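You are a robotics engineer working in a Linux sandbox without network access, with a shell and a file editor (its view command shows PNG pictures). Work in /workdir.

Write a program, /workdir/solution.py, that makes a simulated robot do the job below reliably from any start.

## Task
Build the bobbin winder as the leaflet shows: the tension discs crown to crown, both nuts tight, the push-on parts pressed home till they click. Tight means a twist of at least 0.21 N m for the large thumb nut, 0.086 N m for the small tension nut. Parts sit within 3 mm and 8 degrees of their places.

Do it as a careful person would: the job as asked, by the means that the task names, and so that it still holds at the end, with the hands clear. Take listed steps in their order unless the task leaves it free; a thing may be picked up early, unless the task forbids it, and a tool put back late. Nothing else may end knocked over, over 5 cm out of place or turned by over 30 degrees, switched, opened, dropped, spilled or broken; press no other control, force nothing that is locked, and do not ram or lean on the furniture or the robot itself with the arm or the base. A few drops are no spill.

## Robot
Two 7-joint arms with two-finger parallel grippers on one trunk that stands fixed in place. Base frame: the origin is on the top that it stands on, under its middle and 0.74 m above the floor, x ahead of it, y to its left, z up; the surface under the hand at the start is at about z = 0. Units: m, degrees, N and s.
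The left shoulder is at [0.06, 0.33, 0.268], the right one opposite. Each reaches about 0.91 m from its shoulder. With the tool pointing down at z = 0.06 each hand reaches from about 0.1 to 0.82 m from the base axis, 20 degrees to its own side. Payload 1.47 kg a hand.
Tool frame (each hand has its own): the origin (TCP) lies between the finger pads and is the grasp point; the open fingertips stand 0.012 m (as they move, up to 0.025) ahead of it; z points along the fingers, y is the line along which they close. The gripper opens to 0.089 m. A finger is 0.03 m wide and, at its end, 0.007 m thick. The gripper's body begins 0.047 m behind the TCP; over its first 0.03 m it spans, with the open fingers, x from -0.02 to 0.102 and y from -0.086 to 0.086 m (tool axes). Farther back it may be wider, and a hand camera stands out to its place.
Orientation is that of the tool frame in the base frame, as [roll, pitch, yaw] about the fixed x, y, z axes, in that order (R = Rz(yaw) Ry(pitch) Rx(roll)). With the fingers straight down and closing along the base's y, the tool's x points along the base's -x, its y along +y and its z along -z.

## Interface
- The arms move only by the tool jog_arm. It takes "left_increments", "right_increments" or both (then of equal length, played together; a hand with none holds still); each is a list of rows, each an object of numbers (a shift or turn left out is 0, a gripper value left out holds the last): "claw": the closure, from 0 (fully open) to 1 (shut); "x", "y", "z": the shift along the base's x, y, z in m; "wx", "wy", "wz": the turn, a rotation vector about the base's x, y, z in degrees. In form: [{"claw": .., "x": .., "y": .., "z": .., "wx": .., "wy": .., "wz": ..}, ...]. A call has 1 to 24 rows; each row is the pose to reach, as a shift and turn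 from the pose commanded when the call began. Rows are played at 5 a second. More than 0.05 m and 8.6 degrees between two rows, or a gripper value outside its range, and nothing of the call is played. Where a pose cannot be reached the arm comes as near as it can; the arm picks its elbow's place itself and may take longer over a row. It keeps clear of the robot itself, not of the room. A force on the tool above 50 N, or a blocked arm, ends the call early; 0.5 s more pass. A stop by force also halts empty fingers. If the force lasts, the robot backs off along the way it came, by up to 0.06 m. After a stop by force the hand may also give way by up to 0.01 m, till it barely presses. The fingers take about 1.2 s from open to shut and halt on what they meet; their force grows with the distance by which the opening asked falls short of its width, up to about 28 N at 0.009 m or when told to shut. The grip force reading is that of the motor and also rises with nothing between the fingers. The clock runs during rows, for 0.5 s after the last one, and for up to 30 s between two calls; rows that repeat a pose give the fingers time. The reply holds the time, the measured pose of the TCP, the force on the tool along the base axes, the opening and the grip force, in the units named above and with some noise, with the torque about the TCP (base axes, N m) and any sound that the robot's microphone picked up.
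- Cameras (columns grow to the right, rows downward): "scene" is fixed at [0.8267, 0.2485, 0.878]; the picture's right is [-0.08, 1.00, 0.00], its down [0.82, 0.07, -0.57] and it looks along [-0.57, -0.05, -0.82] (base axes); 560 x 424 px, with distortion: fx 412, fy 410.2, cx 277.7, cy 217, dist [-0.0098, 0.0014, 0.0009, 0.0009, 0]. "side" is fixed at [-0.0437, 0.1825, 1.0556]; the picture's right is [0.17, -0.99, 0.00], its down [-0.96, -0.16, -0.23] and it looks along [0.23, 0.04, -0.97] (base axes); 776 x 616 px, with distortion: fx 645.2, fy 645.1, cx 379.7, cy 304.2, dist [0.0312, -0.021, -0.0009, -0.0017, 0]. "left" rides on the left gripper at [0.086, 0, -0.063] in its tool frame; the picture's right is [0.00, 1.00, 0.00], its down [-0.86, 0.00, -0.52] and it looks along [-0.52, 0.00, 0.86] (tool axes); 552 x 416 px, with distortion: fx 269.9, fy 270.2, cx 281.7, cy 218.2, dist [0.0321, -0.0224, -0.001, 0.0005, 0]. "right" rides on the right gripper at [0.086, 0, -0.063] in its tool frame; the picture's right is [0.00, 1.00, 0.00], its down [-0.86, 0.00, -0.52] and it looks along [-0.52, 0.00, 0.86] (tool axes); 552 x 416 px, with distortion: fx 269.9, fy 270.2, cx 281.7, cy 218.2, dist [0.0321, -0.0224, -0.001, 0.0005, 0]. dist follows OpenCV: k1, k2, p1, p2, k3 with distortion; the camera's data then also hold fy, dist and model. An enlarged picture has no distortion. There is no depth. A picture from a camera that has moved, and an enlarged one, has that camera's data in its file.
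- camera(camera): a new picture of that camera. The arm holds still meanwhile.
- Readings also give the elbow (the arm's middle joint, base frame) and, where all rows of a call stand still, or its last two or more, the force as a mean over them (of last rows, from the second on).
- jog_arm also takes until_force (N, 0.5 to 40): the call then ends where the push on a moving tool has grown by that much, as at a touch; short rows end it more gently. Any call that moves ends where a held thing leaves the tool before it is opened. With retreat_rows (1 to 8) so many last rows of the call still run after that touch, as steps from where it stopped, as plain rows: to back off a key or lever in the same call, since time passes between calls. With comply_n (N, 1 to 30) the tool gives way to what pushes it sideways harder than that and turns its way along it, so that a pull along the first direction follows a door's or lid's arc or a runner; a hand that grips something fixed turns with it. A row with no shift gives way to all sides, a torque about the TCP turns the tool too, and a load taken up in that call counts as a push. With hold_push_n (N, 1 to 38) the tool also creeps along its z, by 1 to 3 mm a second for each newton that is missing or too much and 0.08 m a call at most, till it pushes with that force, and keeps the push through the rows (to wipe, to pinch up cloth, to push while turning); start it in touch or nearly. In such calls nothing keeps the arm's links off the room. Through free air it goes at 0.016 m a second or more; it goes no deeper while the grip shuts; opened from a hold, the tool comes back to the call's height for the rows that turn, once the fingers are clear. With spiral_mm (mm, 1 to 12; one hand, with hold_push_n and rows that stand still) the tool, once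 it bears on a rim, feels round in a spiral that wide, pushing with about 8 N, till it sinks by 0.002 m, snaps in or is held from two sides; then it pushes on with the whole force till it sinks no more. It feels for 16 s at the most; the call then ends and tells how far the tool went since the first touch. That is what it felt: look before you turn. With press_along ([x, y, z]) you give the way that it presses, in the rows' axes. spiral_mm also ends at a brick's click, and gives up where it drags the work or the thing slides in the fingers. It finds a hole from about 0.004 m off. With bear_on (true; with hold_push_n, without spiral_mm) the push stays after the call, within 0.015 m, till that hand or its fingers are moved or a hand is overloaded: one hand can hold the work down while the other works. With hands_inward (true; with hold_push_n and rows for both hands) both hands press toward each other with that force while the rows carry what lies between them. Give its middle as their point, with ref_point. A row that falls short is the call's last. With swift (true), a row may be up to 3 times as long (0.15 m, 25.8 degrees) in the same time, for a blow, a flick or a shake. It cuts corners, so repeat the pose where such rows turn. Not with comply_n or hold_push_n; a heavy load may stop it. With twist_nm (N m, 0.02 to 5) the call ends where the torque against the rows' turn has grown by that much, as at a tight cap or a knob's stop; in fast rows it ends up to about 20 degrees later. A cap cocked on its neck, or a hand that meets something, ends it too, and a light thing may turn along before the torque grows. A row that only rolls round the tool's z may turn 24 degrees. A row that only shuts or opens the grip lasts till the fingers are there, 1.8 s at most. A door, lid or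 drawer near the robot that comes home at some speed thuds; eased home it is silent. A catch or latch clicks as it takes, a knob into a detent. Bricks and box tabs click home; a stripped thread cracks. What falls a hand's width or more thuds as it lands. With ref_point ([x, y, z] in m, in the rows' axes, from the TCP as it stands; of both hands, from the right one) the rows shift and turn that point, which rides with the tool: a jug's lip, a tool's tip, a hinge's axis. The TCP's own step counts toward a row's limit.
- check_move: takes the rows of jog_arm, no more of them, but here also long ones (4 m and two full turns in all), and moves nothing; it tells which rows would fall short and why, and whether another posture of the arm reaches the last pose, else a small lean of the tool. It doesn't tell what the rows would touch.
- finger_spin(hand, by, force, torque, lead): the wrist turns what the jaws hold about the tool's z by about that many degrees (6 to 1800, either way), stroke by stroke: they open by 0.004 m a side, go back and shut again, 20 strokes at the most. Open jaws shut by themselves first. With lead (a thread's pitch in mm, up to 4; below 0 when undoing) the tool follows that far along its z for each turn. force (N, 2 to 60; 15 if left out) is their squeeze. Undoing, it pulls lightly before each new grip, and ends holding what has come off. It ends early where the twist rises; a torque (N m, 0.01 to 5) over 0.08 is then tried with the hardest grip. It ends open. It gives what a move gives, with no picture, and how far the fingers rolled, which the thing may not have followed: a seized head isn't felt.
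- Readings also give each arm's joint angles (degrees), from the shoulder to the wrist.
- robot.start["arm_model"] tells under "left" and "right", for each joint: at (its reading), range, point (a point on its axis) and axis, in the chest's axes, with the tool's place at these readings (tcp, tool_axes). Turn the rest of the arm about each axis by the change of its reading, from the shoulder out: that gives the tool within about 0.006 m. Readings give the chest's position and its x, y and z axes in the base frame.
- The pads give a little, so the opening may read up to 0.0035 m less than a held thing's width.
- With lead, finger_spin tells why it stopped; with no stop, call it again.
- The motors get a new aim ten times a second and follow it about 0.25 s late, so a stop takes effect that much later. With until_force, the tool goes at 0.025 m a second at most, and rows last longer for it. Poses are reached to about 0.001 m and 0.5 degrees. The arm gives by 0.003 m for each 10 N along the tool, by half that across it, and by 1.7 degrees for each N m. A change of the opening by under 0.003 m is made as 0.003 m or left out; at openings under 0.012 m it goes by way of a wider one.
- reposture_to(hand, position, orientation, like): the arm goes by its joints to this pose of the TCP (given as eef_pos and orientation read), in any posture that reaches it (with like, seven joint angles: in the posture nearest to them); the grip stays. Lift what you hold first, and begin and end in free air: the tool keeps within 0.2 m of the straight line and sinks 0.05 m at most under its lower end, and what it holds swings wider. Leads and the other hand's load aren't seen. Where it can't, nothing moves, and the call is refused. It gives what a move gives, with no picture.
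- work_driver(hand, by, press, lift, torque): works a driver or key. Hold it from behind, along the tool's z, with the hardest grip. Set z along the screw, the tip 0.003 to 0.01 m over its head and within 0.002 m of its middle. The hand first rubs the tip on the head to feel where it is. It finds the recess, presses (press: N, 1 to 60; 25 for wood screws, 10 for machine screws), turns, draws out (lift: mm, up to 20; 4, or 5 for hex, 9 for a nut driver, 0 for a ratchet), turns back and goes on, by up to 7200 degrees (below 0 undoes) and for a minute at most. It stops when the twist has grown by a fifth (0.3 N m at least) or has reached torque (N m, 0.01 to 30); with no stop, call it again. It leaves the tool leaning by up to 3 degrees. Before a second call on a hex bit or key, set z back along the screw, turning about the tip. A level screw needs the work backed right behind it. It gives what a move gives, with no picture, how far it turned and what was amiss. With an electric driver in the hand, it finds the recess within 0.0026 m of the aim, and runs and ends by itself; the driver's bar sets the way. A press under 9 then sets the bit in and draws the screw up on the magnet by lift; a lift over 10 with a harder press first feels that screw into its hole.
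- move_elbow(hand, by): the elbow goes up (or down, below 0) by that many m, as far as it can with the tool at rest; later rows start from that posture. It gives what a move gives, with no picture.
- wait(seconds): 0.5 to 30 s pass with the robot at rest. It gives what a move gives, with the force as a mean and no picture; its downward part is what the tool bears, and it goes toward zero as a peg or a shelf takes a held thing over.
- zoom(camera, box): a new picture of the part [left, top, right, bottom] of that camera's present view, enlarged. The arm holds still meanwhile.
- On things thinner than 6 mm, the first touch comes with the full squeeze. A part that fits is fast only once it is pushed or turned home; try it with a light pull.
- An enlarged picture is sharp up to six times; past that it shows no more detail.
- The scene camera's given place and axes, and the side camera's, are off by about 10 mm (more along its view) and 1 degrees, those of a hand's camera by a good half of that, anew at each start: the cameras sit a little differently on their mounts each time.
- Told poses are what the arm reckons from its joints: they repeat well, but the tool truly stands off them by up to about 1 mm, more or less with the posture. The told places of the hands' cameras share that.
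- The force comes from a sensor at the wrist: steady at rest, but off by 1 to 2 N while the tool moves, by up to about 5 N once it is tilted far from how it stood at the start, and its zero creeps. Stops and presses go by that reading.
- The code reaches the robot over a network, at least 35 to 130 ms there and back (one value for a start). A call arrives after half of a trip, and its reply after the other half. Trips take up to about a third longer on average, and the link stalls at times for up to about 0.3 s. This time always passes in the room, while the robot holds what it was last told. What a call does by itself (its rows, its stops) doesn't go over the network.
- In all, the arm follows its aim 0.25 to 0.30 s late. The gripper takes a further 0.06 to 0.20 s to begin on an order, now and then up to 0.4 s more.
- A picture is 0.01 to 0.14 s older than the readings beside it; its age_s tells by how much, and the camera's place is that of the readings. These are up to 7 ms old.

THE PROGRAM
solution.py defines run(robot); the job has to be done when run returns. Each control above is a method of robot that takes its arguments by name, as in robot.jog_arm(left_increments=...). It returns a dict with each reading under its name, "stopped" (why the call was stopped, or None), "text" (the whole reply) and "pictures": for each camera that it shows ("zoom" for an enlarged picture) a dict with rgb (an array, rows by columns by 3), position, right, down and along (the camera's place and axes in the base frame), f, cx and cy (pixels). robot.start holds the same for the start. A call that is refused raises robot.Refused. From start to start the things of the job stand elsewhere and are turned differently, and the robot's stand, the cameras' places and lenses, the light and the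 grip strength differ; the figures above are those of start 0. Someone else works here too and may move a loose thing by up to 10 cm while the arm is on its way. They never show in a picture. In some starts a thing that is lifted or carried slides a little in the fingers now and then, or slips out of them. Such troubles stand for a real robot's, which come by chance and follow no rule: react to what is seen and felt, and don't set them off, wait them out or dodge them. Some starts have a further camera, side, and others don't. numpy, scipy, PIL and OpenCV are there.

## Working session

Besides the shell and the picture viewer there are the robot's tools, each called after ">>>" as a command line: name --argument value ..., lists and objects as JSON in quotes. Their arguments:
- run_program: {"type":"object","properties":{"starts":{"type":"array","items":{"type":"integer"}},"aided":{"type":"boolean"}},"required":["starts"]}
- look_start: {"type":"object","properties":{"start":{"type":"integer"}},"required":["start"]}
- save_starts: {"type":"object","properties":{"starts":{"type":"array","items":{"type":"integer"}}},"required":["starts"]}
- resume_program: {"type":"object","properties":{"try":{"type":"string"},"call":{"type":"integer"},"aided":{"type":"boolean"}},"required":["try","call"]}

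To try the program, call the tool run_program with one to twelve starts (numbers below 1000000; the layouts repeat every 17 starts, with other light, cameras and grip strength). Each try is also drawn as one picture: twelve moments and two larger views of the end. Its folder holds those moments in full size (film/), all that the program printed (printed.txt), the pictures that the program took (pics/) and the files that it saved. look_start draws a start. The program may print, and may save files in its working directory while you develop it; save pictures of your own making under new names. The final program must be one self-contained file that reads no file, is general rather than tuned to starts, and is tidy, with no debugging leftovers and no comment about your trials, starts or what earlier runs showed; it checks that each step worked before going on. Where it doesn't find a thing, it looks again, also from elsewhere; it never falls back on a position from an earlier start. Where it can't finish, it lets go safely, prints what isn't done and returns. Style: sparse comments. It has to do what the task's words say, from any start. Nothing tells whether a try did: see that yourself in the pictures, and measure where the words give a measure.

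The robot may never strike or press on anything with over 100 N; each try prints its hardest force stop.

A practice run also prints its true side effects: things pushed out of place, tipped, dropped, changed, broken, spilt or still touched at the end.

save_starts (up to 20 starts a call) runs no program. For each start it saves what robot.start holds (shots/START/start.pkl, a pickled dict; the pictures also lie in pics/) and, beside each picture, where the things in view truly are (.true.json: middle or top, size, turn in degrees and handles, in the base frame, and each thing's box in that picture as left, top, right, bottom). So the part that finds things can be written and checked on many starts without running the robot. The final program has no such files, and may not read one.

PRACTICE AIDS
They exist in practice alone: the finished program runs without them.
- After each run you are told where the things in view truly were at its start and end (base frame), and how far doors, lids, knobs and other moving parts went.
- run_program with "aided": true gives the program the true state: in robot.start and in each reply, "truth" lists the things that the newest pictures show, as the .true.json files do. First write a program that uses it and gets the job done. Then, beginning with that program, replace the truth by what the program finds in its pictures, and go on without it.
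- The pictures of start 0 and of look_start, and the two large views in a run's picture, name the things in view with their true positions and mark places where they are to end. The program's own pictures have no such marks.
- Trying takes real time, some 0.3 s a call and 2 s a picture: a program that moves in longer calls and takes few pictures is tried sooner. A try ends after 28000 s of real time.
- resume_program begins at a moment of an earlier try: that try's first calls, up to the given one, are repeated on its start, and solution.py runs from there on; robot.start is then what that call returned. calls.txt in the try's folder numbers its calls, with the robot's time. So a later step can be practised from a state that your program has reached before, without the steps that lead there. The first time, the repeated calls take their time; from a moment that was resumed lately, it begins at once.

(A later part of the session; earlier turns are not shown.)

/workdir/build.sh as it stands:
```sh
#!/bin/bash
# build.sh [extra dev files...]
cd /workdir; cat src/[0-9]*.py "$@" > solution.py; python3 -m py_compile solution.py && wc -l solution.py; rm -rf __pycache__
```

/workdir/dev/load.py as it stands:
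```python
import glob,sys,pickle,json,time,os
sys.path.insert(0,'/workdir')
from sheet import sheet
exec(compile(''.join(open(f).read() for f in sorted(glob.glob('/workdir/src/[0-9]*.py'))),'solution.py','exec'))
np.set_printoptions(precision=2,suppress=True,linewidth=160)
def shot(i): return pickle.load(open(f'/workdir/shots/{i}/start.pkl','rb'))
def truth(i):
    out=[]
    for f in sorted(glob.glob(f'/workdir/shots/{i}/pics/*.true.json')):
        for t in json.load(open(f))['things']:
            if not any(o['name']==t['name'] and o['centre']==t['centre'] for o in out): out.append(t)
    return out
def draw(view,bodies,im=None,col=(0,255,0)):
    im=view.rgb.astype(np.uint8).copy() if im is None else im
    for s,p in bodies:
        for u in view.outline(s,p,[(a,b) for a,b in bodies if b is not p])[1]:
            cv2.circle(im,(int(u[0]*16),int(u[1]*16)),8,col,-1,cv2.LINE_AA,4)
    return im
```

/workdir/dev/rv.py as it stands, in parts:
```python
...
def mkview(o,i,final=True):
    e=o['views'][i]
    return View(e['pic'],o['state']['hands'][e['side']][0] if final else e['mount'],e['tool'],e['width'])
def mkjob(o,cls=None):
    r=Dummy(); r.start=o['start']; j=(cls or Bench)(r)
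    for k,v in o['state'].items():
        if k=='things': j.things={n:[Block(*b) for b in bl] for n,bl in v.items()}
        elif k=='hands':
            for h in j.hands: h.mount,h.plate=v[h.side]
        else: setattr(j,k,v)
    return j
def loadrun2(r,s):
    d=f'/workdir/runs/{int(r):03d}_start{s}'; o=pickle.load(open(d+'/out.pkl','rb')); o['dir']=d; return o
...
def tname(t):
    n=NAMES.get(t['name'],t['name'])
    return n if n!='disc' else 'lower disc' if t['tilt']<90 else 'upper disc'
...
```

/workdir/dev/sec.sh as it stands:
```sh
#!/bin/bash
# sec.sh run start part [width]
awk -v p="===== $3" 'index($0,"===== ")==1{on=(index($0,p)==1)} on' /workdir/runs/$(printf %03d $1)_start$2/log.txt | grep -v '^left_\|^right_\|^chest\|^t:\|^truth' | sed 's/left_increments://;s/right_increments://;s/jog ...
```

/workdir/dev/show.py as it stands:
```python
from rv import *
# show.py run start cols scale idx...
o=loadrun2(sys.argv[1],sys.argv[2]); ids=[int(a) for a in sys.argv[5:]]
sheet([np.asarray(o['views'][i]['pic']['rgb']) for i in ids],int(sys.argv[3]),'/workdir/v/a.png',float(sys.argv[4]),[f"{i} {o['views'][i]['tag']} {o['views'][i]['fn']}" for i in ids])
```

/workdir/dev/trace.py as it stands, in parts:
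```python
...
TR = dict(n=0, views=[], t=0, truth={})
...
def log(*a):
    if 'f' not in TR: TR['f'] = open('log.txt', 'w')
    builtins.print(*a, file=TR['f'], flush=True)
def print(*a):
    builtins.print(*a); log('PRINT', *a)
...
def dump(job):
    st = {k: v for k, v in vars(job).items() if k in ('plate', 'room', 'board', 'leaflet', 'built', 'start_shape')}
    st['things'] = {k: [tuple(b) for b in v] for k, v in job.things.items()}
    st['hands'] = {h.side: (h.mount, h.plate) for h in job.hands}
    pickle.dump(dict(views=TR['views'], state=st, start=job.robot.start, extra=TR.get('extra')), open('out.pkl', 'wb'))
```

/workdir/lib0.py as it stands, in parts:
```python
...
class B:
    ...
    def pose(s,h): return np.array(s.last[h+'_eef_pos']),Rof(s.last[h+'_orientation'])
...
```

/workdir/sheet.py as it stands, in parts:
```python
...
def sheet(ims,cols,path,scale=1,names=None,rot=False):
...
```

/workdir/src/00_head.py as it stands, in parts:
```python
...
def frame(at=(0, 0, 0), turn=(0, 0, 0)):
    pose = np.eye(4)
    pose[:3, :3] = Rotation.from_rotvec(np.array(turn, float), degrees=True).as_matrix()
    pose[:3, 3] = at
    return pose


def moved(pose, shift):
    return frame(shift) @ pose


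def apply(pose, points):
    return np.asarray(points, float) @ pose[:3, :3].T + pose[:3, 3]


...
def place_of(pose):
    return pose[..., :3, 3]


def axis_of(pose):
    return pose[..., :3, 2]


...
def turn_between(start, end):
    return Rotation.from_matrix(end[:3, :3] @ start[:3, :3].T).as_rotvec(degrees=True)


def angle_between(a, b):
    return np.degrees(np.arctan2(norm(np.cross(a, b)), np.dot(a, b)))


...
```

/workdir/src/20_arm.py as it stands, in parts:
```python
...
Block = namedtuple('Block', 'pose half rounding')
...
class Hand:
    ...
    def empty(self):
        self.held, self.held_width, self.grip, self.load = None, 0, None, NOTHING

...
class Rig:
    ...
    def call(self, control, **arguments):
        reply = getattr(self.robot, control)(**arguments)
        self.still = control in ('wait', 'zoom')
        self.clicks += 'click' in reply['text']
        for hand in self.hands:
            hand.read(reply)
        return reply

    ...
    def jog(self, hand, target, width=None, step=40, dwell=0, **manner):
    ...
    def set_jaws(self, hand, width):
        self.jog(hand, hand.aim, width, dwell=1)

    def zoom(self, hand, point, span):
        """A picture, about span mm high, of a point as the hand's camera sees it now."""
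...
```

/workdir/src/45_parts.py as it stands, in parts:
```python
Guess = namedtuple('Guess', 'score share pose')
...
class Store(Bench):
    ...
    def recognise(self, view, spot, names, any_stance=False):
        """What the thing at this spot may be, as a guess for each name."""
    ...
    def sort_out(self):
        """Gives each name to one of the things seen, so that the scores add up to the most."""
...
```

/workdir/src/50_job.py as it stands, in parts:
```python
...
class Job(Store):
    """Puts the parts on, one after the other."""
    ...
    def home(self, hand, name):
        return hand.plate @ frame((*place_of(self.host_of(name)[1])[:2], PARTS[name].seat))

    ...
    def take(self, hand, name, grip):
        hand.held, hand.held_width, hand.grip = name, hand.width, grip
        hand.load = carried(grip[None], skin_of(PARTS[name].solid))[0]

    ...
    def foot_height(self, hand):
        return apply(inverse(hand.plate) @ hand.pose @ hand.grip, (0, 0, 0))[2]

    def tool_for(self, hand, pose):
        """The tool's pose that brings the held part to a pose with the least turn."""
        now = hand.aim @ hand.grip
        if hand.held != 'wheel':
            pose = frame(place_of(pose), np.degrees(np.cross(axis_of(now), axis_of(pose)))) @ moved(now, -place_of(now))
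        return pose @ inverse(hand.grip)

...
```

```bash
cd /workdir && head -12 runs/011_start7/calls.txt; awk '$2>297 && $2<306' runs/011_start7/calls.txt; awk '{print $4}' runs/011_start7/calls.txt | sort | uniq -c; dev/sec.sh 11 3 knob; dev/sec.sh 11 7 'lower disc'; dev/sec.sh 11 7 'felt'
```

```text
1 1.0 s jog_arm
2 2.2 s jog_arm
3 2.2 s camera
4 2.3 s camera
5 2.3 s camera
6 2.4 s camera
7 6.1 s reposture_to
8 7.2 s wait
9 7.2 s zoom
10 10.6 s reposture_to
11 12.7 s reposture_to
12 13.6 s reposture_to
264 297.4 s jog_arm
265 298.4 s jog_arm
266 299.5 s jog_arm
267 301.0 s reposture_to
268 301.0 s check_move
269 302.1 s wait
270 302.1 s zoom
271 302.2 s zoom
272 304.0 s jog_arm
      4 camera
     42 check_move
      6 finger_spin
    223 jog_arm
     87 reposture_to
     67 wait
    130 zoom
===== knob 30.202751527
 [479.6] reposture_to hand:left like:[13, -35, 1, 166, 0, 48, 10] -> [314.8 269.6 123.4] w50.0 F [-0.8 -0.2 -0.1] dq 0.0 | 
 [481.1] reposture_to hand:left like:[-25, -37, 0, 167, 9, 80, 13] -> [184.6 350. 123.1] w50.0 F [-0.7 -0.1 0.1] dq 1.0 | 
 [482.0] reposture_to hand:left like:[-25, -32, 0, 169, 9, 74, 12] -> [184.5 349.7 98.1] w50.0 F [-1.4 -0.2 0.6] dq 1.0 | 
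 [483.4] jog 2r:claw=0.64 -> [184.4 349.6 98.2] w31.8 F [-0.8 -0.3 0.2] | 
 [484.4] wait seconds:0.5 -> [184.4 349.6 98.2] w31.8 F [-1.1 -0.2 0.2] | 
 view 82 left at [174. 341. 10.] 59.400000000000006
 [485.7] jog 2r:x=0.29 y=0.13 z=-43.06 wx=0.13 wy=-0.16 wz=0.15 -> [184. 350.1 55.4] w31.8 F [-1.2 -0.6 -0.2] | 
 [487.5] jog 6r:x=0.72 y=0.22 z=-22.04 until_force:4 -> [185.1 350.4 33.1] w31.8 F [-0.7 -0.4 0.3] | 
 [488.9] jog 4r:x=-0.38 y=-0.08 z=-3.00 until_force:3 -> [185.6 350.4 30.3] w31.8 F [-0.8 0. 0.2] | 
 [490.6] jog 3r:claw=1.00 -> [185.6 350.4 30.3] w0.0 F [-0.8 -0.1 0.3] | 
 [492.2] jog 2r:claw=0.64 -> [185.6 350.4 30.3] w31.8 F [-0.9 -0.2 0.4] | 
 [493.2] jog 2r:x=-0.63 y=-0.28 z=68.09 wx=-0.13 wy=0.16 wz=-0.15 -> [183.9 349.8 98.3] w31.8 F [-0.7 -0.2 0. ] | 
PRINT TROUBLE knob the fingers missed the knob
===== lower disc 42.992493092
 [556.9] reposture_to hand:right like:[45, -36, 0, 117, 0, 99, 90] -> [ 251.6 -138.5 420. ] w50.0 F [-0.4 -0.6 0.6] dq 4.0 | 
 [557.9] reposture_to hand:left like:[43, -25, 2, 157, 1, 48, 14] -> [273.8 117.1 133.1] w32.1 F [ 0.4 -0.1 -0.6] dq 0.0 | 
 [561.8] reposture_to hand:left like:[49, 45, 41, 90, -2, 106, -149] -> [ 64.7 -63.2 132.8] w32.1 F [ 0.3 -0.4 -0.5] dq 1.0 | 
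 [562.6] reposture_to hand:left like:[49, 47, 40, 91, -3, 103, -150] -> [ 64.6 -63.1 107.5] w32.1 F [ 0.1 -0.4 -0.5] dq 1.0 | 
 [563.9] jog 2r:claw=0.58 -> [ 64.5 -63. 107.8] w36.8 F [ 0.1 -0.4 -0.5] | 
 [565.0] wait seconds:0.5 -> [ 64.5 -63. 107.9] w36.8 F [ 0.1 -0.5 -0.4] | 
 view 99 left at [ 58. -51. 20.] 50.6
 REFUSED reposture_to {'hand': 'left', 'position': '[0.064, -0.063, 0.163]', 'orientation': '[-178.543, -56.323, 114.91]', 'like': '[47.439, 42.631, 43.331, 88.586, -1.185, 109.567, -148.299]'} it found no way 
 [570.9] reposture_to hand:left like:[47, 4, 40, 133, 4, 56, 24] -> [ 62.1 -57.8 110.5] w36.8 F [ 0.2 -0.3 -0.6] dq 2.0 | 
 [572.0] jog 2r:claw=0.58 -> [ 62.1 -58. 110.7] w36.8 F [ 0.2 -0.3 -0.7] | 
 [573.0] wait seconds:0.5 -> [ 62.1 -58. 110.7] w36.8 F [ 0.1 -0.4 -0.7] | 
 view 100 left at [ 60. -53. 22.] 50.6
PRINT TROUBLE lower disc the lower disc is not where it was
===== felt 58.671193077
 [910.4] reposture_to hand:right like:[74, -26, 0, 163, 2, 42, 98] -> [137.5 -53. 109.9] w18.1 F [ 0.1 -0.5 0.2] dq 0.0 | 
 [912.0] jog 2r:claw=0.52 -> [137.7 -52.9 109.9] w42.8 F [ 0.3 -0.4 0.2] | 
 [913.1] wait seconds:0.5 -> [137.7 -52.9 109.9] w42.8 F [ 0.1 -0.4 0.1] | 
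 view 120 right at [137. -52. 21.] 57.2
 [914.2] jog 2r:x=0.64 y=-0.33 z=-56.72 wx=-0.78 wy=-0.92 -> [137.7 -52.7 53.9] w42.8 F [ 0.1 -0.8 0.4] | 
 [915.1] jog 2r:x=0.54 y=-0.15 z=-7.44 until_force:4 -> [138.9 -52.8 45.7] w42.8 F [ 0.1 -0.4 0.1] | 
 [916.5] jog 4r:x=-0.66 y=-0.05 z=-3.00 until_force:3 -> [137.6 -53. 43. ] w42.8 F [ 0.1 -0.3 0. ] | 
 [918.3] jog 3r:claw=1.00 -> [137.6 -53. 43. ] w30.4 F [-0.1 -0.3 0.6] | 
 [919.3] jog 2r:z=6.00 -> [137.8 -52.7 48.7] w30.4 F [-0.1 -0.6 0.5] | 
 [920.2] jog 2r:z=61.16 -> [138.2 -53.2 110.2] w30.4 F [ 0. -0.4 0.3] | 
 [922.0] reposture_to hand:right like:[69, -12, 0, 145, 0, 47, 92] -> [192. 14.1 141.3] w30.4 F [ 0.4 -0.2 0.1] dq 1.0 | 
 [923.1] wait seconds:0.5 -> [191. 14. 141.2] w30.4 F [-0.2 -0.8 0. ] | 
 view 121 right at [192. 14. 120.] 48.0
GRIP felt [-0.02 -0.23 -0.02 -0.17 -0.2 -0. ] [ 0.07 -0.23 -0.12 -0.21 -0.11 -0.01] (0.8135109757742164, 198.88676389619144) (0.8138119531084104, 198.88676389619144)
 view 122 right at [192. 14. 84.] 34
HOME felt [ 0.15 -0.13] 0.032021966887020886 112.94898385863122
 [924.2] jog 2r:x=-0.16 y=-0.25 z=-25.02 wx=0.08 wy=-0.25 -> [191.5 13.6 115.6] w30.4 F [ 0.3 -0.7 0.5] | 
ERR [ 0.28 0.01 -0.71]
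 [926.4] jog 8r:x=-0.28 y=-0.01 z=-7.00 until_force:6 -> [191.7 13.7 113.8] w30.4 F [-0.3 -0.9 1. ] stopped in row 8 (right hand): the force on the tool changed by as much as was asked; the | 
ENTRY felt 0.49415112294384755 [ 0.58 0.12 -0.02]
 [943.6] jog 3r: hold_push_n:10 spiral_mm:3 press_along:[0, 0, -1] -> [194. 13.7 113.8] w30.4 F [0.1 0.1 8.7] | the right tool went since the first touch: [0.0017, -0.0017, 0.0001]
SPIRAL felt 0.4962755483558112
PRINT TROUBLE felt the felt would not go on
 [945.4] jog 2r:claw=0.56 -> [193.9 13.6 113.8] w39.6 F [-0.1 -0.4 0.3] | 
 [946.4] jog 2r:z=60.00 -> [193.1 11.1 169.6] w39.6 F [ 0.3 0.4 -0.1] | 
```

```bash
cd /workdir/dev && python3 - <<'EOF'
from rv import *
for s in (3,7):
    o=loadrun2(11,s)
    print(s,[(i,e['tag'][:7],e['fn'][:9]) for i,e in enumerate(o['views']) if e['tag'] in ('knob','lower disc','upper disc','felt','spool','stopper','spool pin')])
EOF
```

```text
3 [(82, 'knob', 'inspect'), (83, 'lower d', 'inspect'), (84, 'lower d', 'inspect'), (85, 'lower d', 'measure_g'), (86, 'lower d', 'measure_h'), (87, 'lower d', 'check_sea'), (88, 'upper d', 'inspect'), (89, 'upper d', 'inspect'), (90, 'upper d', 'measure_g'), (91, 'upper d', 'measure_h'), (92, 'upper d', 'check_sea'), (102, 'spool p', 'inspect'), (103, 'spool p', 'measure_g'), (104, 'spool p', 'measure_h'), (105, 'spool p', 'check_sea'), (106, 'felt', 'inspect'), (107, 'felt', 'inspect'), (108, 'felt', 'measure_g'), (109, 'felt', 'measure_h'), (110, 'spool', 'inspect'), (111, 'spool', 'measure_g'), (112, 'spool', 'measure_h'), (113, 'stopper', 'inspect'), (114, 'stopper', 'measure_g'), (115, 'stopper', 'measure_h')]
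7 [(95, 'knob', 'inspect'), (96, 'knob', 'measure_g'), (97, 'knob', 'measure_h'), (98, 'knob', 'check_sea'), (99, 'lower d', 'inspect'), (100, 'lower d', 'inspect'), (101, 'upper d', 'inspect'), (115, 'spool p', 'inspect'), (116, 'spool p', 'inspect'), (117, 'spool p', 'measure_g'), (118, 'spool p', 'measure_h'), (119, 'spool p', 'check_sea'), (120, 'felt', 'inspect'), (121, 'felt', 'measure_g'), (122, 'felt', 'measure_h'), (123, 'spool', 'inspect'), (124, 'spool', 'measure_g'), (125, 'spool', 'measure_h'), (126, 'stopper', 'inspect'), (127, 'stopper', 'inspect'), (128, 'stopper', 'measure_g'), (129, 'stopper', 'measure_h')]
```

```bash
cd /workdir/dev && python3 - <<'EOF'
from rv import *
a=loadrun2(11,3); b=loadrun2(11,7)
L=[(a,82),(b,99),(b,100),(b,101),(b,119),(b,122),(a,105),(a,109)]
sheet([np.asarray(o['views'][i]['pic']['rgb']) for o,i in L],4,'/workdir/v/a.png',0.85,[f"{i} {o['views'][i]['tag']} {o['views'][i]['fn']}" for o,i in L])
for o,ids in ((a,(82,83,105,109)),(b,(119,122))):
    for i in ids:
        for t in o['views'][i]['truth']:
            if tname(t) in ('knob','spool pin'): print(i,tname(t),t['centre'],t['tilt'],t['yaw'],t['foot_top_z'])
print(a['state']['hands']['left'][1],a['state']['hands']['right'][1],b['state']['hands']['left'][1],b['state']['hands']['right'][1])
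print(a['views'][83]['loose'].get('knob'))
EOF
```

```text
82 knob [0.174, 0.341, 0.01] 86 -138.0 [-0.001, 0.022]
82 spool pin [0.39, 0.01, 0.047] 0 -90.0 [0.004, 0.09]
83 knob [0.156, 0.281, 0.01] 86 142.0 [-0.005, 0.025]
83 spool pin [0.39, 0.01, 0.047] 0 -90.0 [0.004, 0.09]
105 knob [0.156, 0.281, 0.01] 86 142.0 [-0.005, 0.025]
105 spool pin [0.331, 0.097, 0.048] 6 -104.0 [0.004, 0.092]
109 knob [0.156, 0.281, 0.01] 86 142.0 [-0.005, 0.025]
109 spool pin [0.331, 0.097, 0.048] 6 -104.0 [0.004, 0.092]
119 knob [0.282, 0.109, 0.044] 3 47.0 [0.026, 0.061]
119 spool pin [0.194, 0.015, 0.048] 4 -115.0 [0.004, 0.092]
122 knob [0.282, 0.109, 0.044] 3 47.0 [0.026, 0.061]
122 spool pin [0.194, 0.015, 0.048] 4 -115.0 [0.004, 0.092]
[[  0.     1.     0.   314.57]
 [ -1.     0.     0.   200.33]
 [  0.     0.     1.    11.96]
 [  0.     0.     0.     1.  ]] [[  0.01   1.     0.   314.84]
 [ -1.     0.01   0.   199.75]
 [  0.     0.     1.    11.66]
 [  0.     0.     0.     1.  ]] [[ -0.71   0.7    0.   258.3 ]
 [ -0.7   -0.71   0.    95.1 ]
 [  0.     0.     1.    12.03]
 [  0.     0.     0.     1.  ]] [[ -0.72   0.7    0.   258.61]
 [ -0.7   -0.72   0.    95.57]
 [  0.     0.     1.    12.33]
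 [  0.     0.     0.     1.  ]]
[[  0.05  -0.67   0.74 161.5 ]
 [  0.05   0.74   0.67 329.23]
 [ -1.     0.     0.07   8.93]
 [  0.     0.     0.     1.  ]]
```

View /workdir/v/a.png

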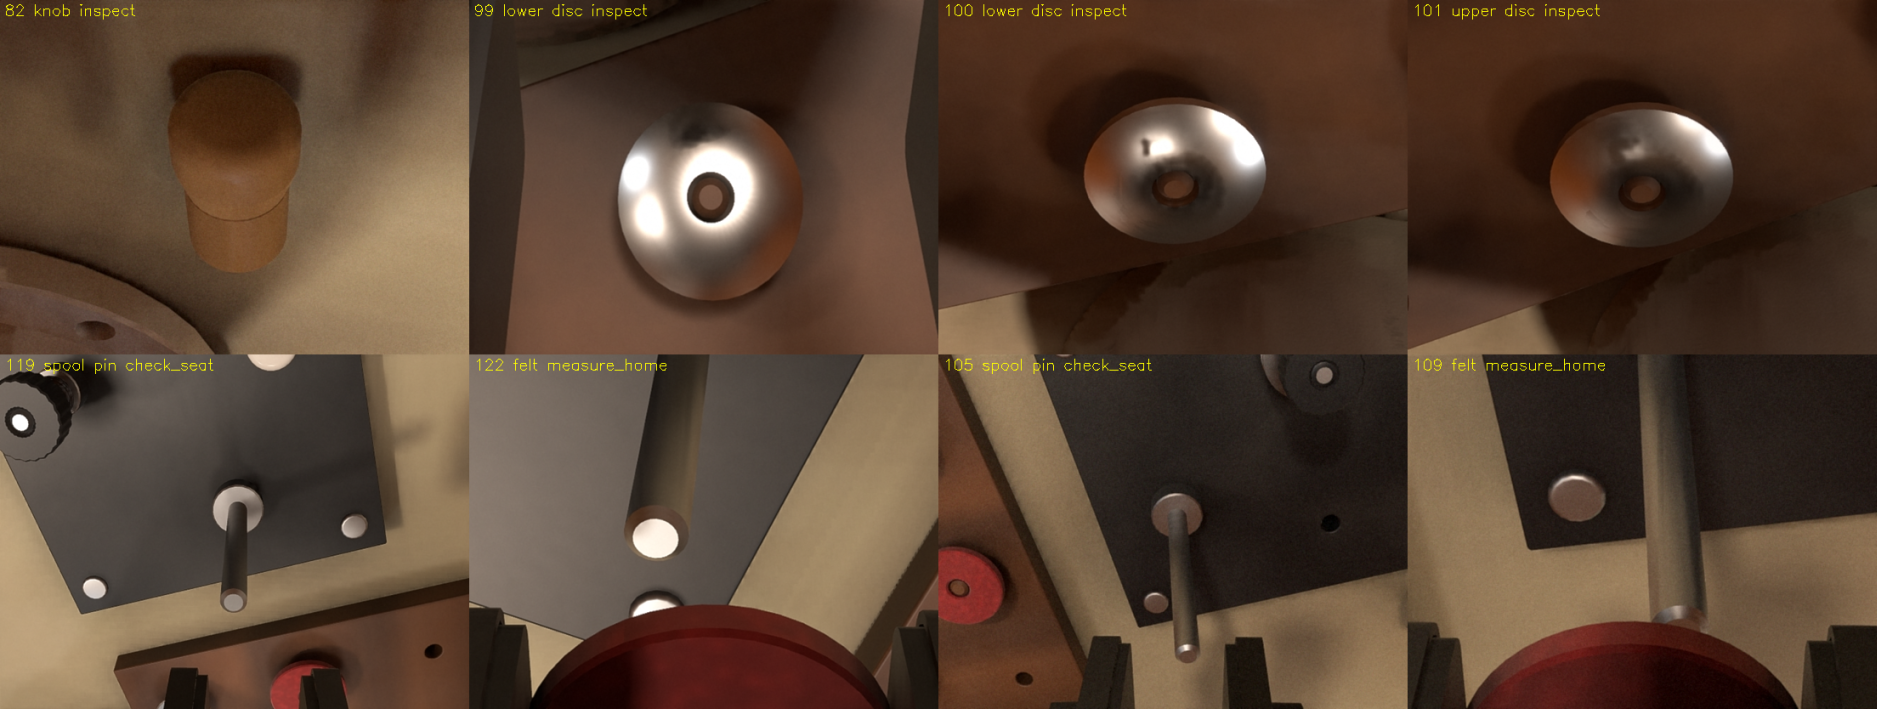

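```bash
cd /workdir
cat > dev/resume0.py <<'EOF'


def restore0(robot, run, start, index):
    o = pickle.load(open(f'/workdir/runs/{run:03d}_start{start}/out.pkl', 'rb'))
    now = dict(robot.start); robot.start.update({**o['start'], **{k: v for k, v in now.items() if k != 'pictures'}})
    job = Job(robot); e = o['views'][index]
    for k, v in o['state'].items():
        if k == 'things': job.things = {n: [Block(*b) for b in bl] for n, bl in v.items()}
        elif k == 'hands':
            for h in job.hands: h.mount, h.plate = v[h.side]
        else: setattr(job, k, v)
    job.built = dict(e['built']); job.sightings = [{n: Guess(60, 0.8, p)} for n, p in e['loose'].items()]
    hand = job.busy = job.hands[e['side'] == 'right']
    if e['held']: job.take(hand, e['held'], e['grip'])
    job.sort_out()
    return job, hand
def tr(name):
    for t in TR['last'].get('truth', []):
        if name in t['name']: log('   TRUTH', t['name'], t['centre'], t['tilt'], t['yaw'], t['foot_top_z'])
EOF
cat > dev/x_e1.py <<'EOF'


def run(robot):
    job, hand = restore0(robot, 11, 7, 88)
    def st(tag):
        log(tag, 'foot %.2f' % job.foot_height(hand), 'err', place_of(hand.pose - T)[:2], turn_between(T, hand.pose), 'F', hand.force, 'M', hand.torque)
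    def raw(target, dwell=1, **m):
        rows = job.rows(hand, target, None, 4)
        job.call('jog_arm', left_increments=rows + rows[-1:] * dwell, **m); hand.aim = target
    try:
        T = job.tool_for(hand, job.home(hand, 'wheel'))
        st('start')
        for h in (30, 28, 26, 24, 22, 20, 18, 17, 16, 15, 14, 13, 12, 11, 10, 9, 8):
            raw(moved(T, h * Z)); st(f'h{h}')
            if hand.force[2] > 14: break
        for a in (4, -4, 8, -8, 0):
            raw(moved(T, h * Z) @ frame(turn=a * Z)); st(f'twist{a}')
        for h in (6, 4, 2, 0):
            raw(moved(T, h * Z)); st(f'h{h}')
            if hand.force[2] > 14: break
        raw(moved(T, 22 * Z)); st('up')
        hand.empty(); job.set_jaws(hand, 42); job.jog(hand, moved(hand.aim, 30 * Z))
        job.zoom(hand, apply(job.home(hand, 'wheel'), 10 * Z), 140); tr('wheel'); tr('bush')
    finally:
        dump(job)
EOF
./build.sh dev/trace.py dev/resume0.py dev/x_e1.py
```

```text
1661 solution.py
```

>>> resume_program --try "011_start7" --call 269 --aided true

```text
start 7: the program ran to its end; ended at 335 s after 31 calls; force stops 0; side effects: none; picture: runs/012_start7/film.png
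truly, at the start (base frame, m): axle bush middle [0.403, 0.252, 0.012], turned -151.0 degrees; drive wheel middle [0.463, 0.122, 0.013], turned -131.0 degrees; flat washer middle [0.099, -0.014, 0.021], turned -135.0 degrees; bobbin spindle middle [0.529, 0.236, 0.018], turned -18.0 degrees; steel bobbin middle [0.253, 0.343, 0.006], turned 60.0 degrees; tension disc middle [0.06, -0.053, 0.022], turned -135.0 degrees; tension disc middle [0.021, -0.092, 0.022], turned -135.0 degrees; tension spring middle [0.104, -0.115, 0.019], turned -135.0 degrees; felt pad middle [0.138, -0.053, 0.022], turned -135.0 degrees; mint thread spool middle [0.36, 0.02, 0.028], turned -54.0 degrees; large thumb nut middle [0.173, 0.192, 0.008], turned -120.0 degrees; crank knob middle [0.32, 0.408, 0.01], turned -179.0 degrees; rubber tyre middle [0.06, -0.131, 0.024], turned -135.0 degrees; small tension nut middle [0.249, 0.28, 0.006], turned 141.0 degrees; guide post middle [0.017, 0.124, 0.007], turned -21.0 degrees; spool pin middle [0.177, -0.092, 0.047], turned -135.0 degrees
truly, at the end (base frame, m): axle bush middle [0.308, 0.145, 0.03], turned 177.0 degrees; drive wheel middle [0.308, 0.145, 0.033], turned -135.0 degrees; flat washer middle [0.099, -0.014, 0.021], turned -135.0 degrees; bobbin spindle middle [0.259, 0.096, 0.034], turned -17.0 degrees; steel bobbin middle [0.259, 0.095, 0.044], turned 38.0 degrees; tension disc middle [0.06, -0.053, 0.022], turned -135.0 degrees; tension disc middle [0.021, -0.092, 0.022], turned -135.0 degrees; tension spring middle [0.104, -0.115, 0.019], turned -135.0 degrees; felt pad middle [0.138, -0.053, 0.022], turned -135.0 degrees; mint thread spool middle [0.36, 0.02, 0.028], turned -54.0 degrees; large thumb nut middle [0.173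, 0.192, 0.008], turned -120.0 degrees; crank knob middle [0.32, 0.408, 0.01], turned -179.0 degrees; rubber tyre middle [0.259, 0.096, 0.022], turned -60.0 degrees; small tension nut middle [0.249, 0.28, 0.006], turned 141.0 degrees; guide post middle [0.017, 0.124, 0.007], turned -21.0 degrees; spool pin middle [0.177, -0.092, 0.047], turned -135.0 degrees
```

```bash
cd /workdir && grep -v '^  \[' runs/012_start7/log.txt | sed 's/  */ /g'
```

```text
start foot 58.68 err [0.05 0.23] [ 0.05 0.09 -0.04] F [ 0.2 0. -3. ] M [ 0.01 0.01 -0.01]
h30 foot 35.88 err [0.05 0.33] [ 0.05 0.09 -0.04] F [ 0.2 0.2 -3.1] M [-0.04 0.02 -0.02]
h28 foot 34.18 err [0.25 0.13] [ 0.05 0.09 -0.04] F [ 0.3 0.2 -3.3] M [-0.04 0.04 -0.01]
h26 foot 32.08 err [0.25 0.33] [ 0.05 0.09 -0.04] F [ 0.3 0.2 -3. ] M [-0.02 0.03 -0.02]
h24 foot 29.98 err [0.35 0.23] [ 0.05 0.09 -0.04] F [ 0.4 0.2 -3.1] M [-0.03 0.05 -0.02]
h22 foot 28.08 err [0.05 0.13] [ 0.05 0.09 -0.04] F [ 0.2 0.1 -3.1] M [-0.01 0.02 -0.01]
h20 foot 26.38 err [0.35 0.23] [ 0.05 0.09 -0.04] F [ 0.2 0.4 -3.1] M [-0.06 0.02 -0.01]
h18 foot 23.88 err [0.25 0.33] [ 0.05 0.09 -0.04] F [ 0.2 0.3 -3. ] M [-0.05 0.02 -0.02]
h17 foot 23.18 err [-0.15 0.23] [ 0.05 0.09 -0.04] F [ 0.2 0.4 -3. ] M [-0.05 0.03 -0.02]
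h16 foot 22.58 err [0.05 0.13] [ 0.05 0.09 -0.04] F [ 0.3 0.4 -3. ] M [-0.07 0.03 -0.02]
h15 foot 22.58 err [0.15 0.03] [ 0.05 0.09 -0.04] F [ 0. 0.6 -0.7] M [-0.06 0.03 -0.02]
h14 foot 22.48 err [0.15 0.03] [ 0.05 0.09 -0.04] F [-1. 1.3 2.3] M [-0.02 0.05 -0.03]
h13 foot 22.48 err [0.15 0.03] [ 0.05 0.09 -0.04] F [-1.8 1.9 4.8] M [-0.01 0.09 -0.02]
h12 foot 21.78 err [0.35 0.23] [ 0.05 0.09 -0.04] F [-2.6 2.6 7.2] M [ 0. 0.13 -0.02]
h11 foot 20.98 err [ 0.55 -0.07] [ 0.05 0.09 -0.04] F [-2.6 2.6 8. ] M [-0.01 0.11 -0.02]
h10 foot 20.58 err [ 0.65 -0.27] [ 0.1 0.18 -0.04] F [-3.5 3. 9.7] M [ 0.02 0.16 -0.03]
h9 foot 20.08 err [ 0.85 -0.47] [-0. 0. -0.04] F [-2.3 1.5 9.9] M [ 0.01 0.11 -0.02]
h8 foot 18.88 err [ 0.75 -0.67] [-0.04 0.14 -0.14] F [-4.2 1. 9.8] M [-0.02 0.16 -0.03]
twist4 foot 18.38 err [ 0.85 -0.27] [-0.17 0.11 -3.84] F [-1.5 0.9 7.6] M [-0.03 0.08 0.03]
twist-4 foot 17.78 err [ 0.65 -0.57] [-0.27 0.14 4.06] F [-3.4 -0.3 7.3] M [-0.02 0.09 -0.01]
twist8 foot 17.28 err [ 0.75 -0.37] [-0.28 -0.05 -7.84] F [-2.2 1. 4.9] M [-0.01 0.1 0.02]
twist-8 foot 17.08 err [ 0.65 -0.47] [-0.05 -0.09 7.76] F [-1.8 1.5 4.7] M [-0.01 0.07 -0.02]
twist0 foot 16.98 err [ 0.85 -0.17] [-0.14 -0.04 0.26] F [-1.9 1.5 4.8] M [0. 0.07 0.01]
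h6 foot 16.88 err [ 0.85 -0.17] [-0.05 -0.09 0.26] F [-1.9 3.3 9.5] M [ 0.06 0.1 -0.01]
h4 foot 14.98 err [ 0.75 -0.27] [-0.05 -0.09 0.26] F [-2.5 3.3 10.1] M [ 0.06 0.1 -0.02]
h2 foot 12.88 err [ 0.85 -0.17] [-0.14 -0.04 0.16] F [-4. 0.7 9.4] M [-0.02 0.11 -0.01]
h0 foot 10.88 err [ 0.75 -0.27] [-0.05 -0.09 0.16] F [-2. 2.7 9.9] M [ 0.04 0.08 -0.02]
up foot 27.48 err [-0.05 0.33] [-0.05 -0.09 0.16] F [ 0.7 -0.1 -3.7] M [-0.07 0. -0.02]
 view 0 left at [308. 144. 28.] 140
 TRUTH drive wheel [0.308, 0.145, 0.033] 0 -135.0 [0.02, 0.047]
 TRUTH axle bush [0.308, 0.145, 0.03] 0 177.0 [0.018, 0.042]
```

```bash
cd /workdir && cat > dev/x_e1.py <<'EOF'


def run(robot):
    job, hand = restore0(robot, 11, 7, 88)
    def st(tag):
        log(tag, 'foot %.2f' % (hand.pose[2, 3] - T[2, 3] + 6), 'w', hand.width, 'err', place_of(hand.pose - T)[:2], 'F', hand.force, 'M', hand.torque)
    def raw(target, dwell=1, step=4, **m):
        rows = job.rows(hand, target, None, step)
        job.call('jog_arm', left_increments=rows + rows[-1:] * dwell, **m); hand.aim = target
    try:
        T = job.tool_for(hand, job.home(hand, 'wheel'))
        hand.empty()
        for k, yaw in enumerate((0, 5, 10, 15)):
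            Tk = T @ frame(turn=yaw * Z)
            raw(moved(Tk, 20 * Z)); st('at')
            job.set_jaws(hand, 42); tr('wheel')
            job.jog(hand, moved(Tk, 30 * Z), 22, dwell=2); tr('wheel'); tr('bush')
            top = moved(Tk, (5.2 + 5.5 + 0.4) * Z)
            for h in (18, 14, 10, 6, 3, 1, 0, -1, -2, -4, -6, -8):
                raw(moved(top, h * Z))
                if hand.force[2] > 1.5: log('  press', h, 'tip over seat %.2f' % (hand.pose[2, 3] - top[2, 3]), hand.force)
                if hand.force[2] > 25: break
            job.jog(hand, moved(Tk, 30 * Z), 42, dwell=2); tr('wheel')
            job.jog(hand, Tk, step=5); job.jog(hand, Tk, 0, dwell=2); st('regrip')
            for h in (3, 6, 10, 14):
                raw(moved(Tk, h * Z)); st('pull')
            raw(moved(Tk, 22 * Z)); tr('wheel'); tr('bush')
        job.set_jaws(hand, 42); job.jog(hand, moved(hand.aim, 30 * Z))
    finally:
        dump(job)
EOF
./build.sh dev/trace.py dev/resume0.py dev/x_e1.py
```

```text
1666 solution.py
```

>>> resume_program --try "011_start7" --call 269 --aided true

```text
start 7: the program ran to its end; ended at 404 s after 87 calls; force stops 0; side effects: none; picture: runs/013_start7/film.png
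truly, at the start (base frame, m): axle bush middle [0.403, 0.252, 0.012], turned -151.0 degrees; drive wheel middle [0.463, 0.122, 0.013], turned -131.0 degrees; flat washer middle [0.099, -0.014, 0.021], turned -135.0 degrees; bobbin spindle middle [0.529, 0.236, 0.018], turned -18.0 degrees; steel bobbin middle [0.253, 0.343, 0.006], turned 60.0 degrees; tension disc middle [0.06, -0.053, 0.022], turned -135.0 degrees; tension disc middle [0.021, -0.092, 0.022], turned -135.0 degrees; tension spring middle [0.104, -0.115, 0.019], turned -135.0 degrees; felt pad middle [0.138, -0.053, 0.022], turned -135.0 degrees; mint thread spool middle [0.36, 0.02, 0.028], turned -54.0 degrees; large thumb nut middle [0.173, 0.192, 0.008], turned -120.0 degrees; crank knob middle [0.32, 0.408, 0.01], turned -179.0 degrees; rubber tyre middle [0.06, -0.131, 0.024], turned -135.0 degrees; small tension nut middle [0.249, 0.28, 0.006], turned 141.0 degrees; guide post middle [0.017, 0.124, 0.007], turned -21.0 degrees; spool pin middle [0.177, -0.092, 0.047], turned -135.0 degrees
truly, at the end (base frame, m): axle bush middle [0.308, 0.145, 0.03], turned 162.0 degrees; drive wheel middle [0.308, 0.145, 0.031], turned -145.0 degrees; flat washer middle [0.099, -0.014, 0.021], turned -135.0 degrees; bobbin spindle middle [0.259, 0.096, 0.034], turned -17.0 degrees; steel bobbin middle [0.259, 0.095, 0.044], turned 38.0 degrees; tension disc middle [0.06, -0.053, 0.022], turned -135.0 degrees; tension disc middle [0.021, -0.092, 0.022], turned -135.0 degrees; tension spring middle [0.104, -0.115, 0.019], turned -135.0 degrees; felt pad middle [0.138, -0.053, 0.022], turned -135.0 degrees; mint thread spool middle [0.36, 0.02, 0.028], turned -54.0 degrees; large thumb nut middle [0.173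, 0.192, 0.008], turned -120.0 degrees; crank knob middle [0.32, 0.408, 0.01], turned -179.0 degrees; rubber tyre middle [0.259, 0.096, 0.022], turned -60.0 degrees; small tension nut middle [0.249, 0.28, 0.006], turned 141.0 degrees; guide post middle [0.017, 0.124, 0.007], turned -21.0 degrees; spool pin middle [0.177, -0.092, 0.047], turned -135.0 degrees
```

```bash
cd /workdir && grep -v '^  \[' runs/013_start7/log.txt | sed 's/  */ /g'
```

```text
at foot 26.78 w 32.099999999999994 err [0.55 0.03] F [ 0.8 -0.2 -1.1] M [-0.03 0. -0.02]
 TRUTH drive wheel [0.308, 0.145, 0.051] 0 -136.0 [0.038, 0.065]
 TRUTH drive wheel [0.306, 0.146, 0.05] 8 -136.0 [0.028, 0.072]
 TRUTH axle bush [0.308, 0.145, 0.03] 2 174.0 [0.018, 0.043]
 press 18 tip over seat 18.48 [ 1.5 -0.1 1.8]
 press 14 tip over seat 15.58 [-0.1 0.3 4. ]
 press 10 tip over seat 15.48 [-2.8 2.5 12.8]
 press 6 tip over seat 15.28 [-4.1 5.6 22.4]
 press 3 tip over seat 15.18 [-6.8 7.7 30.2]
 TRUTH drive wheel [0.306, 0.146, 0.049] 12 -135.0 [0.021, 0.076]
regrip foot 5.88 w 32.099999999999994 err [-0.05 -0.17] F [1.3 0.9 8.5] M [-0.04 0.04 -0.03]
pull foot 5.88 w 32.099999999999994 err [-0.45 0.13] F [ 3.2 -1.1 1. ] M [-0.07 -0.05 -0.02]
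pull foot 6.88 w 32.099999999999994 err [-0.45 -0.07] F [ 4.2 -4.2 -5.1] M [-0.14 -0.06 -0.01]
pull foot 10.68 w 32.099999999999994 err [-0.45 0.03] F [ 4.1 -4.1 -5.4] M [-0.17 -0.06 -0.02]
pull foot 14.78 w 32.099999999999994 err [-0.75 -0.17] F [ 3.6 -3.6 -4.8] M [-0.16 -0.07 -0.02]
 TRUTH drive wheel [0.307, 0.145, 0.05] 0 -134.0 [0.037, 0.063]
 TRUTH axle bush [0.307, 0.145, 0.047] 0 173.0 [0.035, 0.059]
at foot 21.98 w 32.099999999999994 err [-0.75 0.13] F [ 2.5 -3.2 -2.4] M [-0.13 -0.06 -0.02]
 TRUTH drive wheel [0.308, 0.145, 0.031] 1 -139.0 [0.017, 0.046]
 TRUTH drive wheel [0.308, 0.145, 0.031] 1 -139.0 [0.017, 0.046]
 TRUTH axle bush [0.308, 0.145, 0.03] 0 169.0 [0.018, 0.042]
 press 0 tip over seat 0.88 [1.4 0.5 2. ]
 press -1 tip over seat 0.98 [1.3 1.5 4.3]
 press -2 tip over seat 0.98 [0.5 2. 6.9]
 press -4 tip over seat 0.78 [-1.6 4. 12.7]
 press -6 tip over seat 0.68 [-2.8 5.1 17.3]
 press -8 tip over seat 0.18 [-0.1 2.2 17.5]
 TRUTH drive wheel [0.308, 0.145, 0.031] 0 -139.0 [0.018, 0.044]
regrip foot 6.18 w 32.099999999999994 err [-0.65 -0.27] F [ 2.3 -1.5 -0.5] M [-0.05 -0.04 -0.02]
pull foot 7.38 w 32.099999999999994 err [-0.75 -0.27] F [ 4.2 -3.4 -5.5] M [-0.09 -0.09 -0.02]
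pull foot 10.18 w 32.099999999999994 err [-0.75 -0.17] F [ 4.1 -3.3 -5.3] M [-0.17 -0.09 -0.03]
pull foot 14.78 w 32.099999999999994 err [-1.05 0.13] F [ 3.4 -3.2 -4.8] M [-0.13 -0.1 -0.02]
pull foot 18.68 w 32.099999999999994 err [-1.05 0.13] F [ 3.8 -3.2 -5.1] M [-0.14 -0.08 -0.02]
 TRUTH drive wheel [0.307, 0.145, 0.051] 0 -139.0 [0.038, 0.064]
 TRUTH axle bush [0.307, 0.145, 0.05] 0 169.0 [0.038, 0.062]
at foot 24.88 w 32.099999999999994 err [-1.35 0.13] F [ 3. -0.7 -3. ] M [-0.04 -0.1 -0.03]
 TRUTH drive wheel [0.308, 0.145, 0.031] 1 -144.0 [0.017, 0.045]
 TRUTH drive wheel [0.308, 0.145, 0.031] 1 -144.0 [0.017, 0.045]
 TRUTH axle bush [0.308, 0.145, 0.03] 1 164.0 [0.018, 0.042]
 press 0 tip over seat 1.08 [ 0.1 -1.2 2.1]
 press -1 tip over seat 0.98 [-1.3 0.4 5.1]
 press -2 tip over seat 0.88 [-2.2 1.4 8. ]
 press -4 tip over seat 0.78 [-2. 3.2 12.4]
 press -6 tip over seat 0.38 [-4.4 2.2 17.3]
 press -8 tip over seat 0.48 [-1.5 2.5 19. ]
 TRUTH drive wheel [0.308, 0.145, 0.031] 0 -144.0 [0.018, 0.044]
regrip foot 5.48 w 32.099999999999994 err [-0.85 -0.07] F [ 2.3 -1.6 -0.1] M [-0.04 0. -0.01]
pull foot 7.18 w 32.099999999999994 err [-1.15 0.03] F [ 2.8 -4.4 -5.2] M [-0.18 -0.03 -0.02]
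pull foot 9.48 w 32.099999999999994 err [-1.25 0.03] F [ 3.6 -2.3 -5.4] M [-0.13 -0.07 -0.02]
pull foot 13.58 w 32.099999999999994 err [-1.15 0.33] F [ 3.2 -2. -5.1] M [-0.09 -0.06 -0.02]
pull foot 17.68 w 32.099999999999994 err [-1.35 0.23] F [ 3.1 -1.9 -4.7] M [-0.12 -0.07 -0.02]
 TRUTH drive wheel [0.307, 0.146, 0.051] 0 -143.0 [0.038, 0.064]
 TRUTH axle bush [0.307, 0.145, 0.05] 0 164.0 [0.038, 0.062]
at foot 24.48 w 32.099999999999994 err [-1.35 0.13] F [ 2. -0.7 -3.1] M [-0.07 -0.03 -0.02]
 TRUTH drive wheel [0.307, 0.145, 0.031] 0 -147.0 [0.018, 0.044]
 TRUTH drive wheel [0.307, 0.145, 0.031] 0 -147.0 [0.018, 0.044]
 TRUTH axle bush [0.308, 0.145, 0.03] 0 160.0 [0.018, 0.042]
 press -1 tip over seat 0.48 [-0.6 1. 5. ]
 press -2 tip over seat 0.48 [-2.1 -0.4 7.2]
 press -4 tip over seat 0.38 [-2.3 1.6 12.1]
 press -6 tip over seat 0.68 [-3.6 2.4 16.9]
 press -8 tip over seat 0.38 [-2.8 1.1 19.5]
 TRUTH drive wheel [0.307, 0.145, 0.031] 0 -147.0 [0.018, 0.044]
regrip foot 6.08 w 31.6 err [-1.05 0.23] F [ 1.1 -0.8 -0.4] M [ 0.03 0.07 -0.02]
pull foot 7.88 w 31.6 err [-1.05 0.03] F [ 1.6 -0.9 -4. ] M [-0.02 0.03 -0.01]
pull foot 10.98 w 31.6 err [-1.05 -0.17] F [ 0.9 -0.1 -3.7] M [-0.04 0.05 -0.03]
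pull foot 15.58 w 31.6 err [-1.05 0.13] F [ 0.6 -0.2 -3.4] M [-0.02 0.02 -0.03]
pull foot 18.98 w 31.6 err [-1.25 0.13] F [ 0.7 -0.4 -3.9] M [ 0.01 0.03 -0.02]
 TRUTH drive wheel [0.307, 0.146, 0.053] 0 -147.0 [0.04, 0.066]
 TRUTH axle bush [0.307, 0.145, 0.052] 0 160.0 [0.04, 0.064]
```

```bash
cd /workdir/dev && python3 - <<'EOF'
from rv import *
a=loadrun2(11,3); b=loadrun2(11,7)
L=[(a,83),(a,84),(a,85),(a,87),(a,88),(a,89),(a,90),(a,92)]
sheet([np.asarray(o['views'][i]['pic']['rgb']) for o,i in L],4,'/workdir/v/a.png',0.85,[f"{i} {o['views'][i]['tag']} {o['views'][i]['fn']}" for o,i in L])
for o,i in ((a,83),(a,84),(a,88),(a,89),(b,99),(b,100),(b,101)):
    j=mkjob(o,Job); j.built={}; v=mkview(o,i); g=j.recognise(v,o['views'][i]['point'],['lower disc','upper disc','washer'])
    print(i,[(n,round(x.score),place_of(x.pose).round(1),round(angle_between(axis_of(x.pose),Z),1)) for n,x in g.items()])
EOF
```

```text
83 [('lower disc', 50, array([279.3, -44.3,  19. ]), np.float64(2.3)), ('washer', 24, array([279.3, -43.7,  18.5]), np.float64(20.7)), ('upper disc', 53, array([279.6, -44.5,  16.8]), np.float64(2.5))]
84 [('lower disc', 57, array([279.3, -44.1,  19.1]), np.float64(2.0)), ('washer', 19, array([279.5, -43.7,  19.3]), np.float64(20.6)), ('upper disc', 56, array([279.5, -44.3,  17.1]), np.float64(2.4))]
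88 [('upper disc', 58, array([279.5, -99.1,  19.3]), np.float64(2.4)), ('lower disc', 52, array([279.3, -98.8,  21.4]), np.float64(2.1))]
89 [('upper disc', 59, array([279.8, -99.1,  19.3]), np.float64(2.4)), ('lower disc', 53, array([279.6, -98.8,  21.4]), np.float64(2.0))]
99 [('upper disc', 73, array([ 60. , -52.9,  17.3]), np.float64(5.4)), ('lower disc', 71, array([ 60.1, -53.2,  20.5]), np.float64(13.0))]
100 [('upper disc', 62, array([ 59.7, -53.4,  17.8]), np.float64(0.1)), ('lower disc', 57, array([ 59. , -52.3,  19.3]), np.float64(2.7)), ('washer', 30, array([ 57.5, -51.2,  16.9]), np.float64(1.5))]
101 [('upper disc', 64, array([ 60. , -53.3,  17.4]), np.float64(0.2)), ('lower disc', 69, array([ 59.9, -53.1,  19.8]), np.float64(0.3)), ('washer', 27, array([ 59.6, -50.3,  17.1]), np.float64(2.2))]
```

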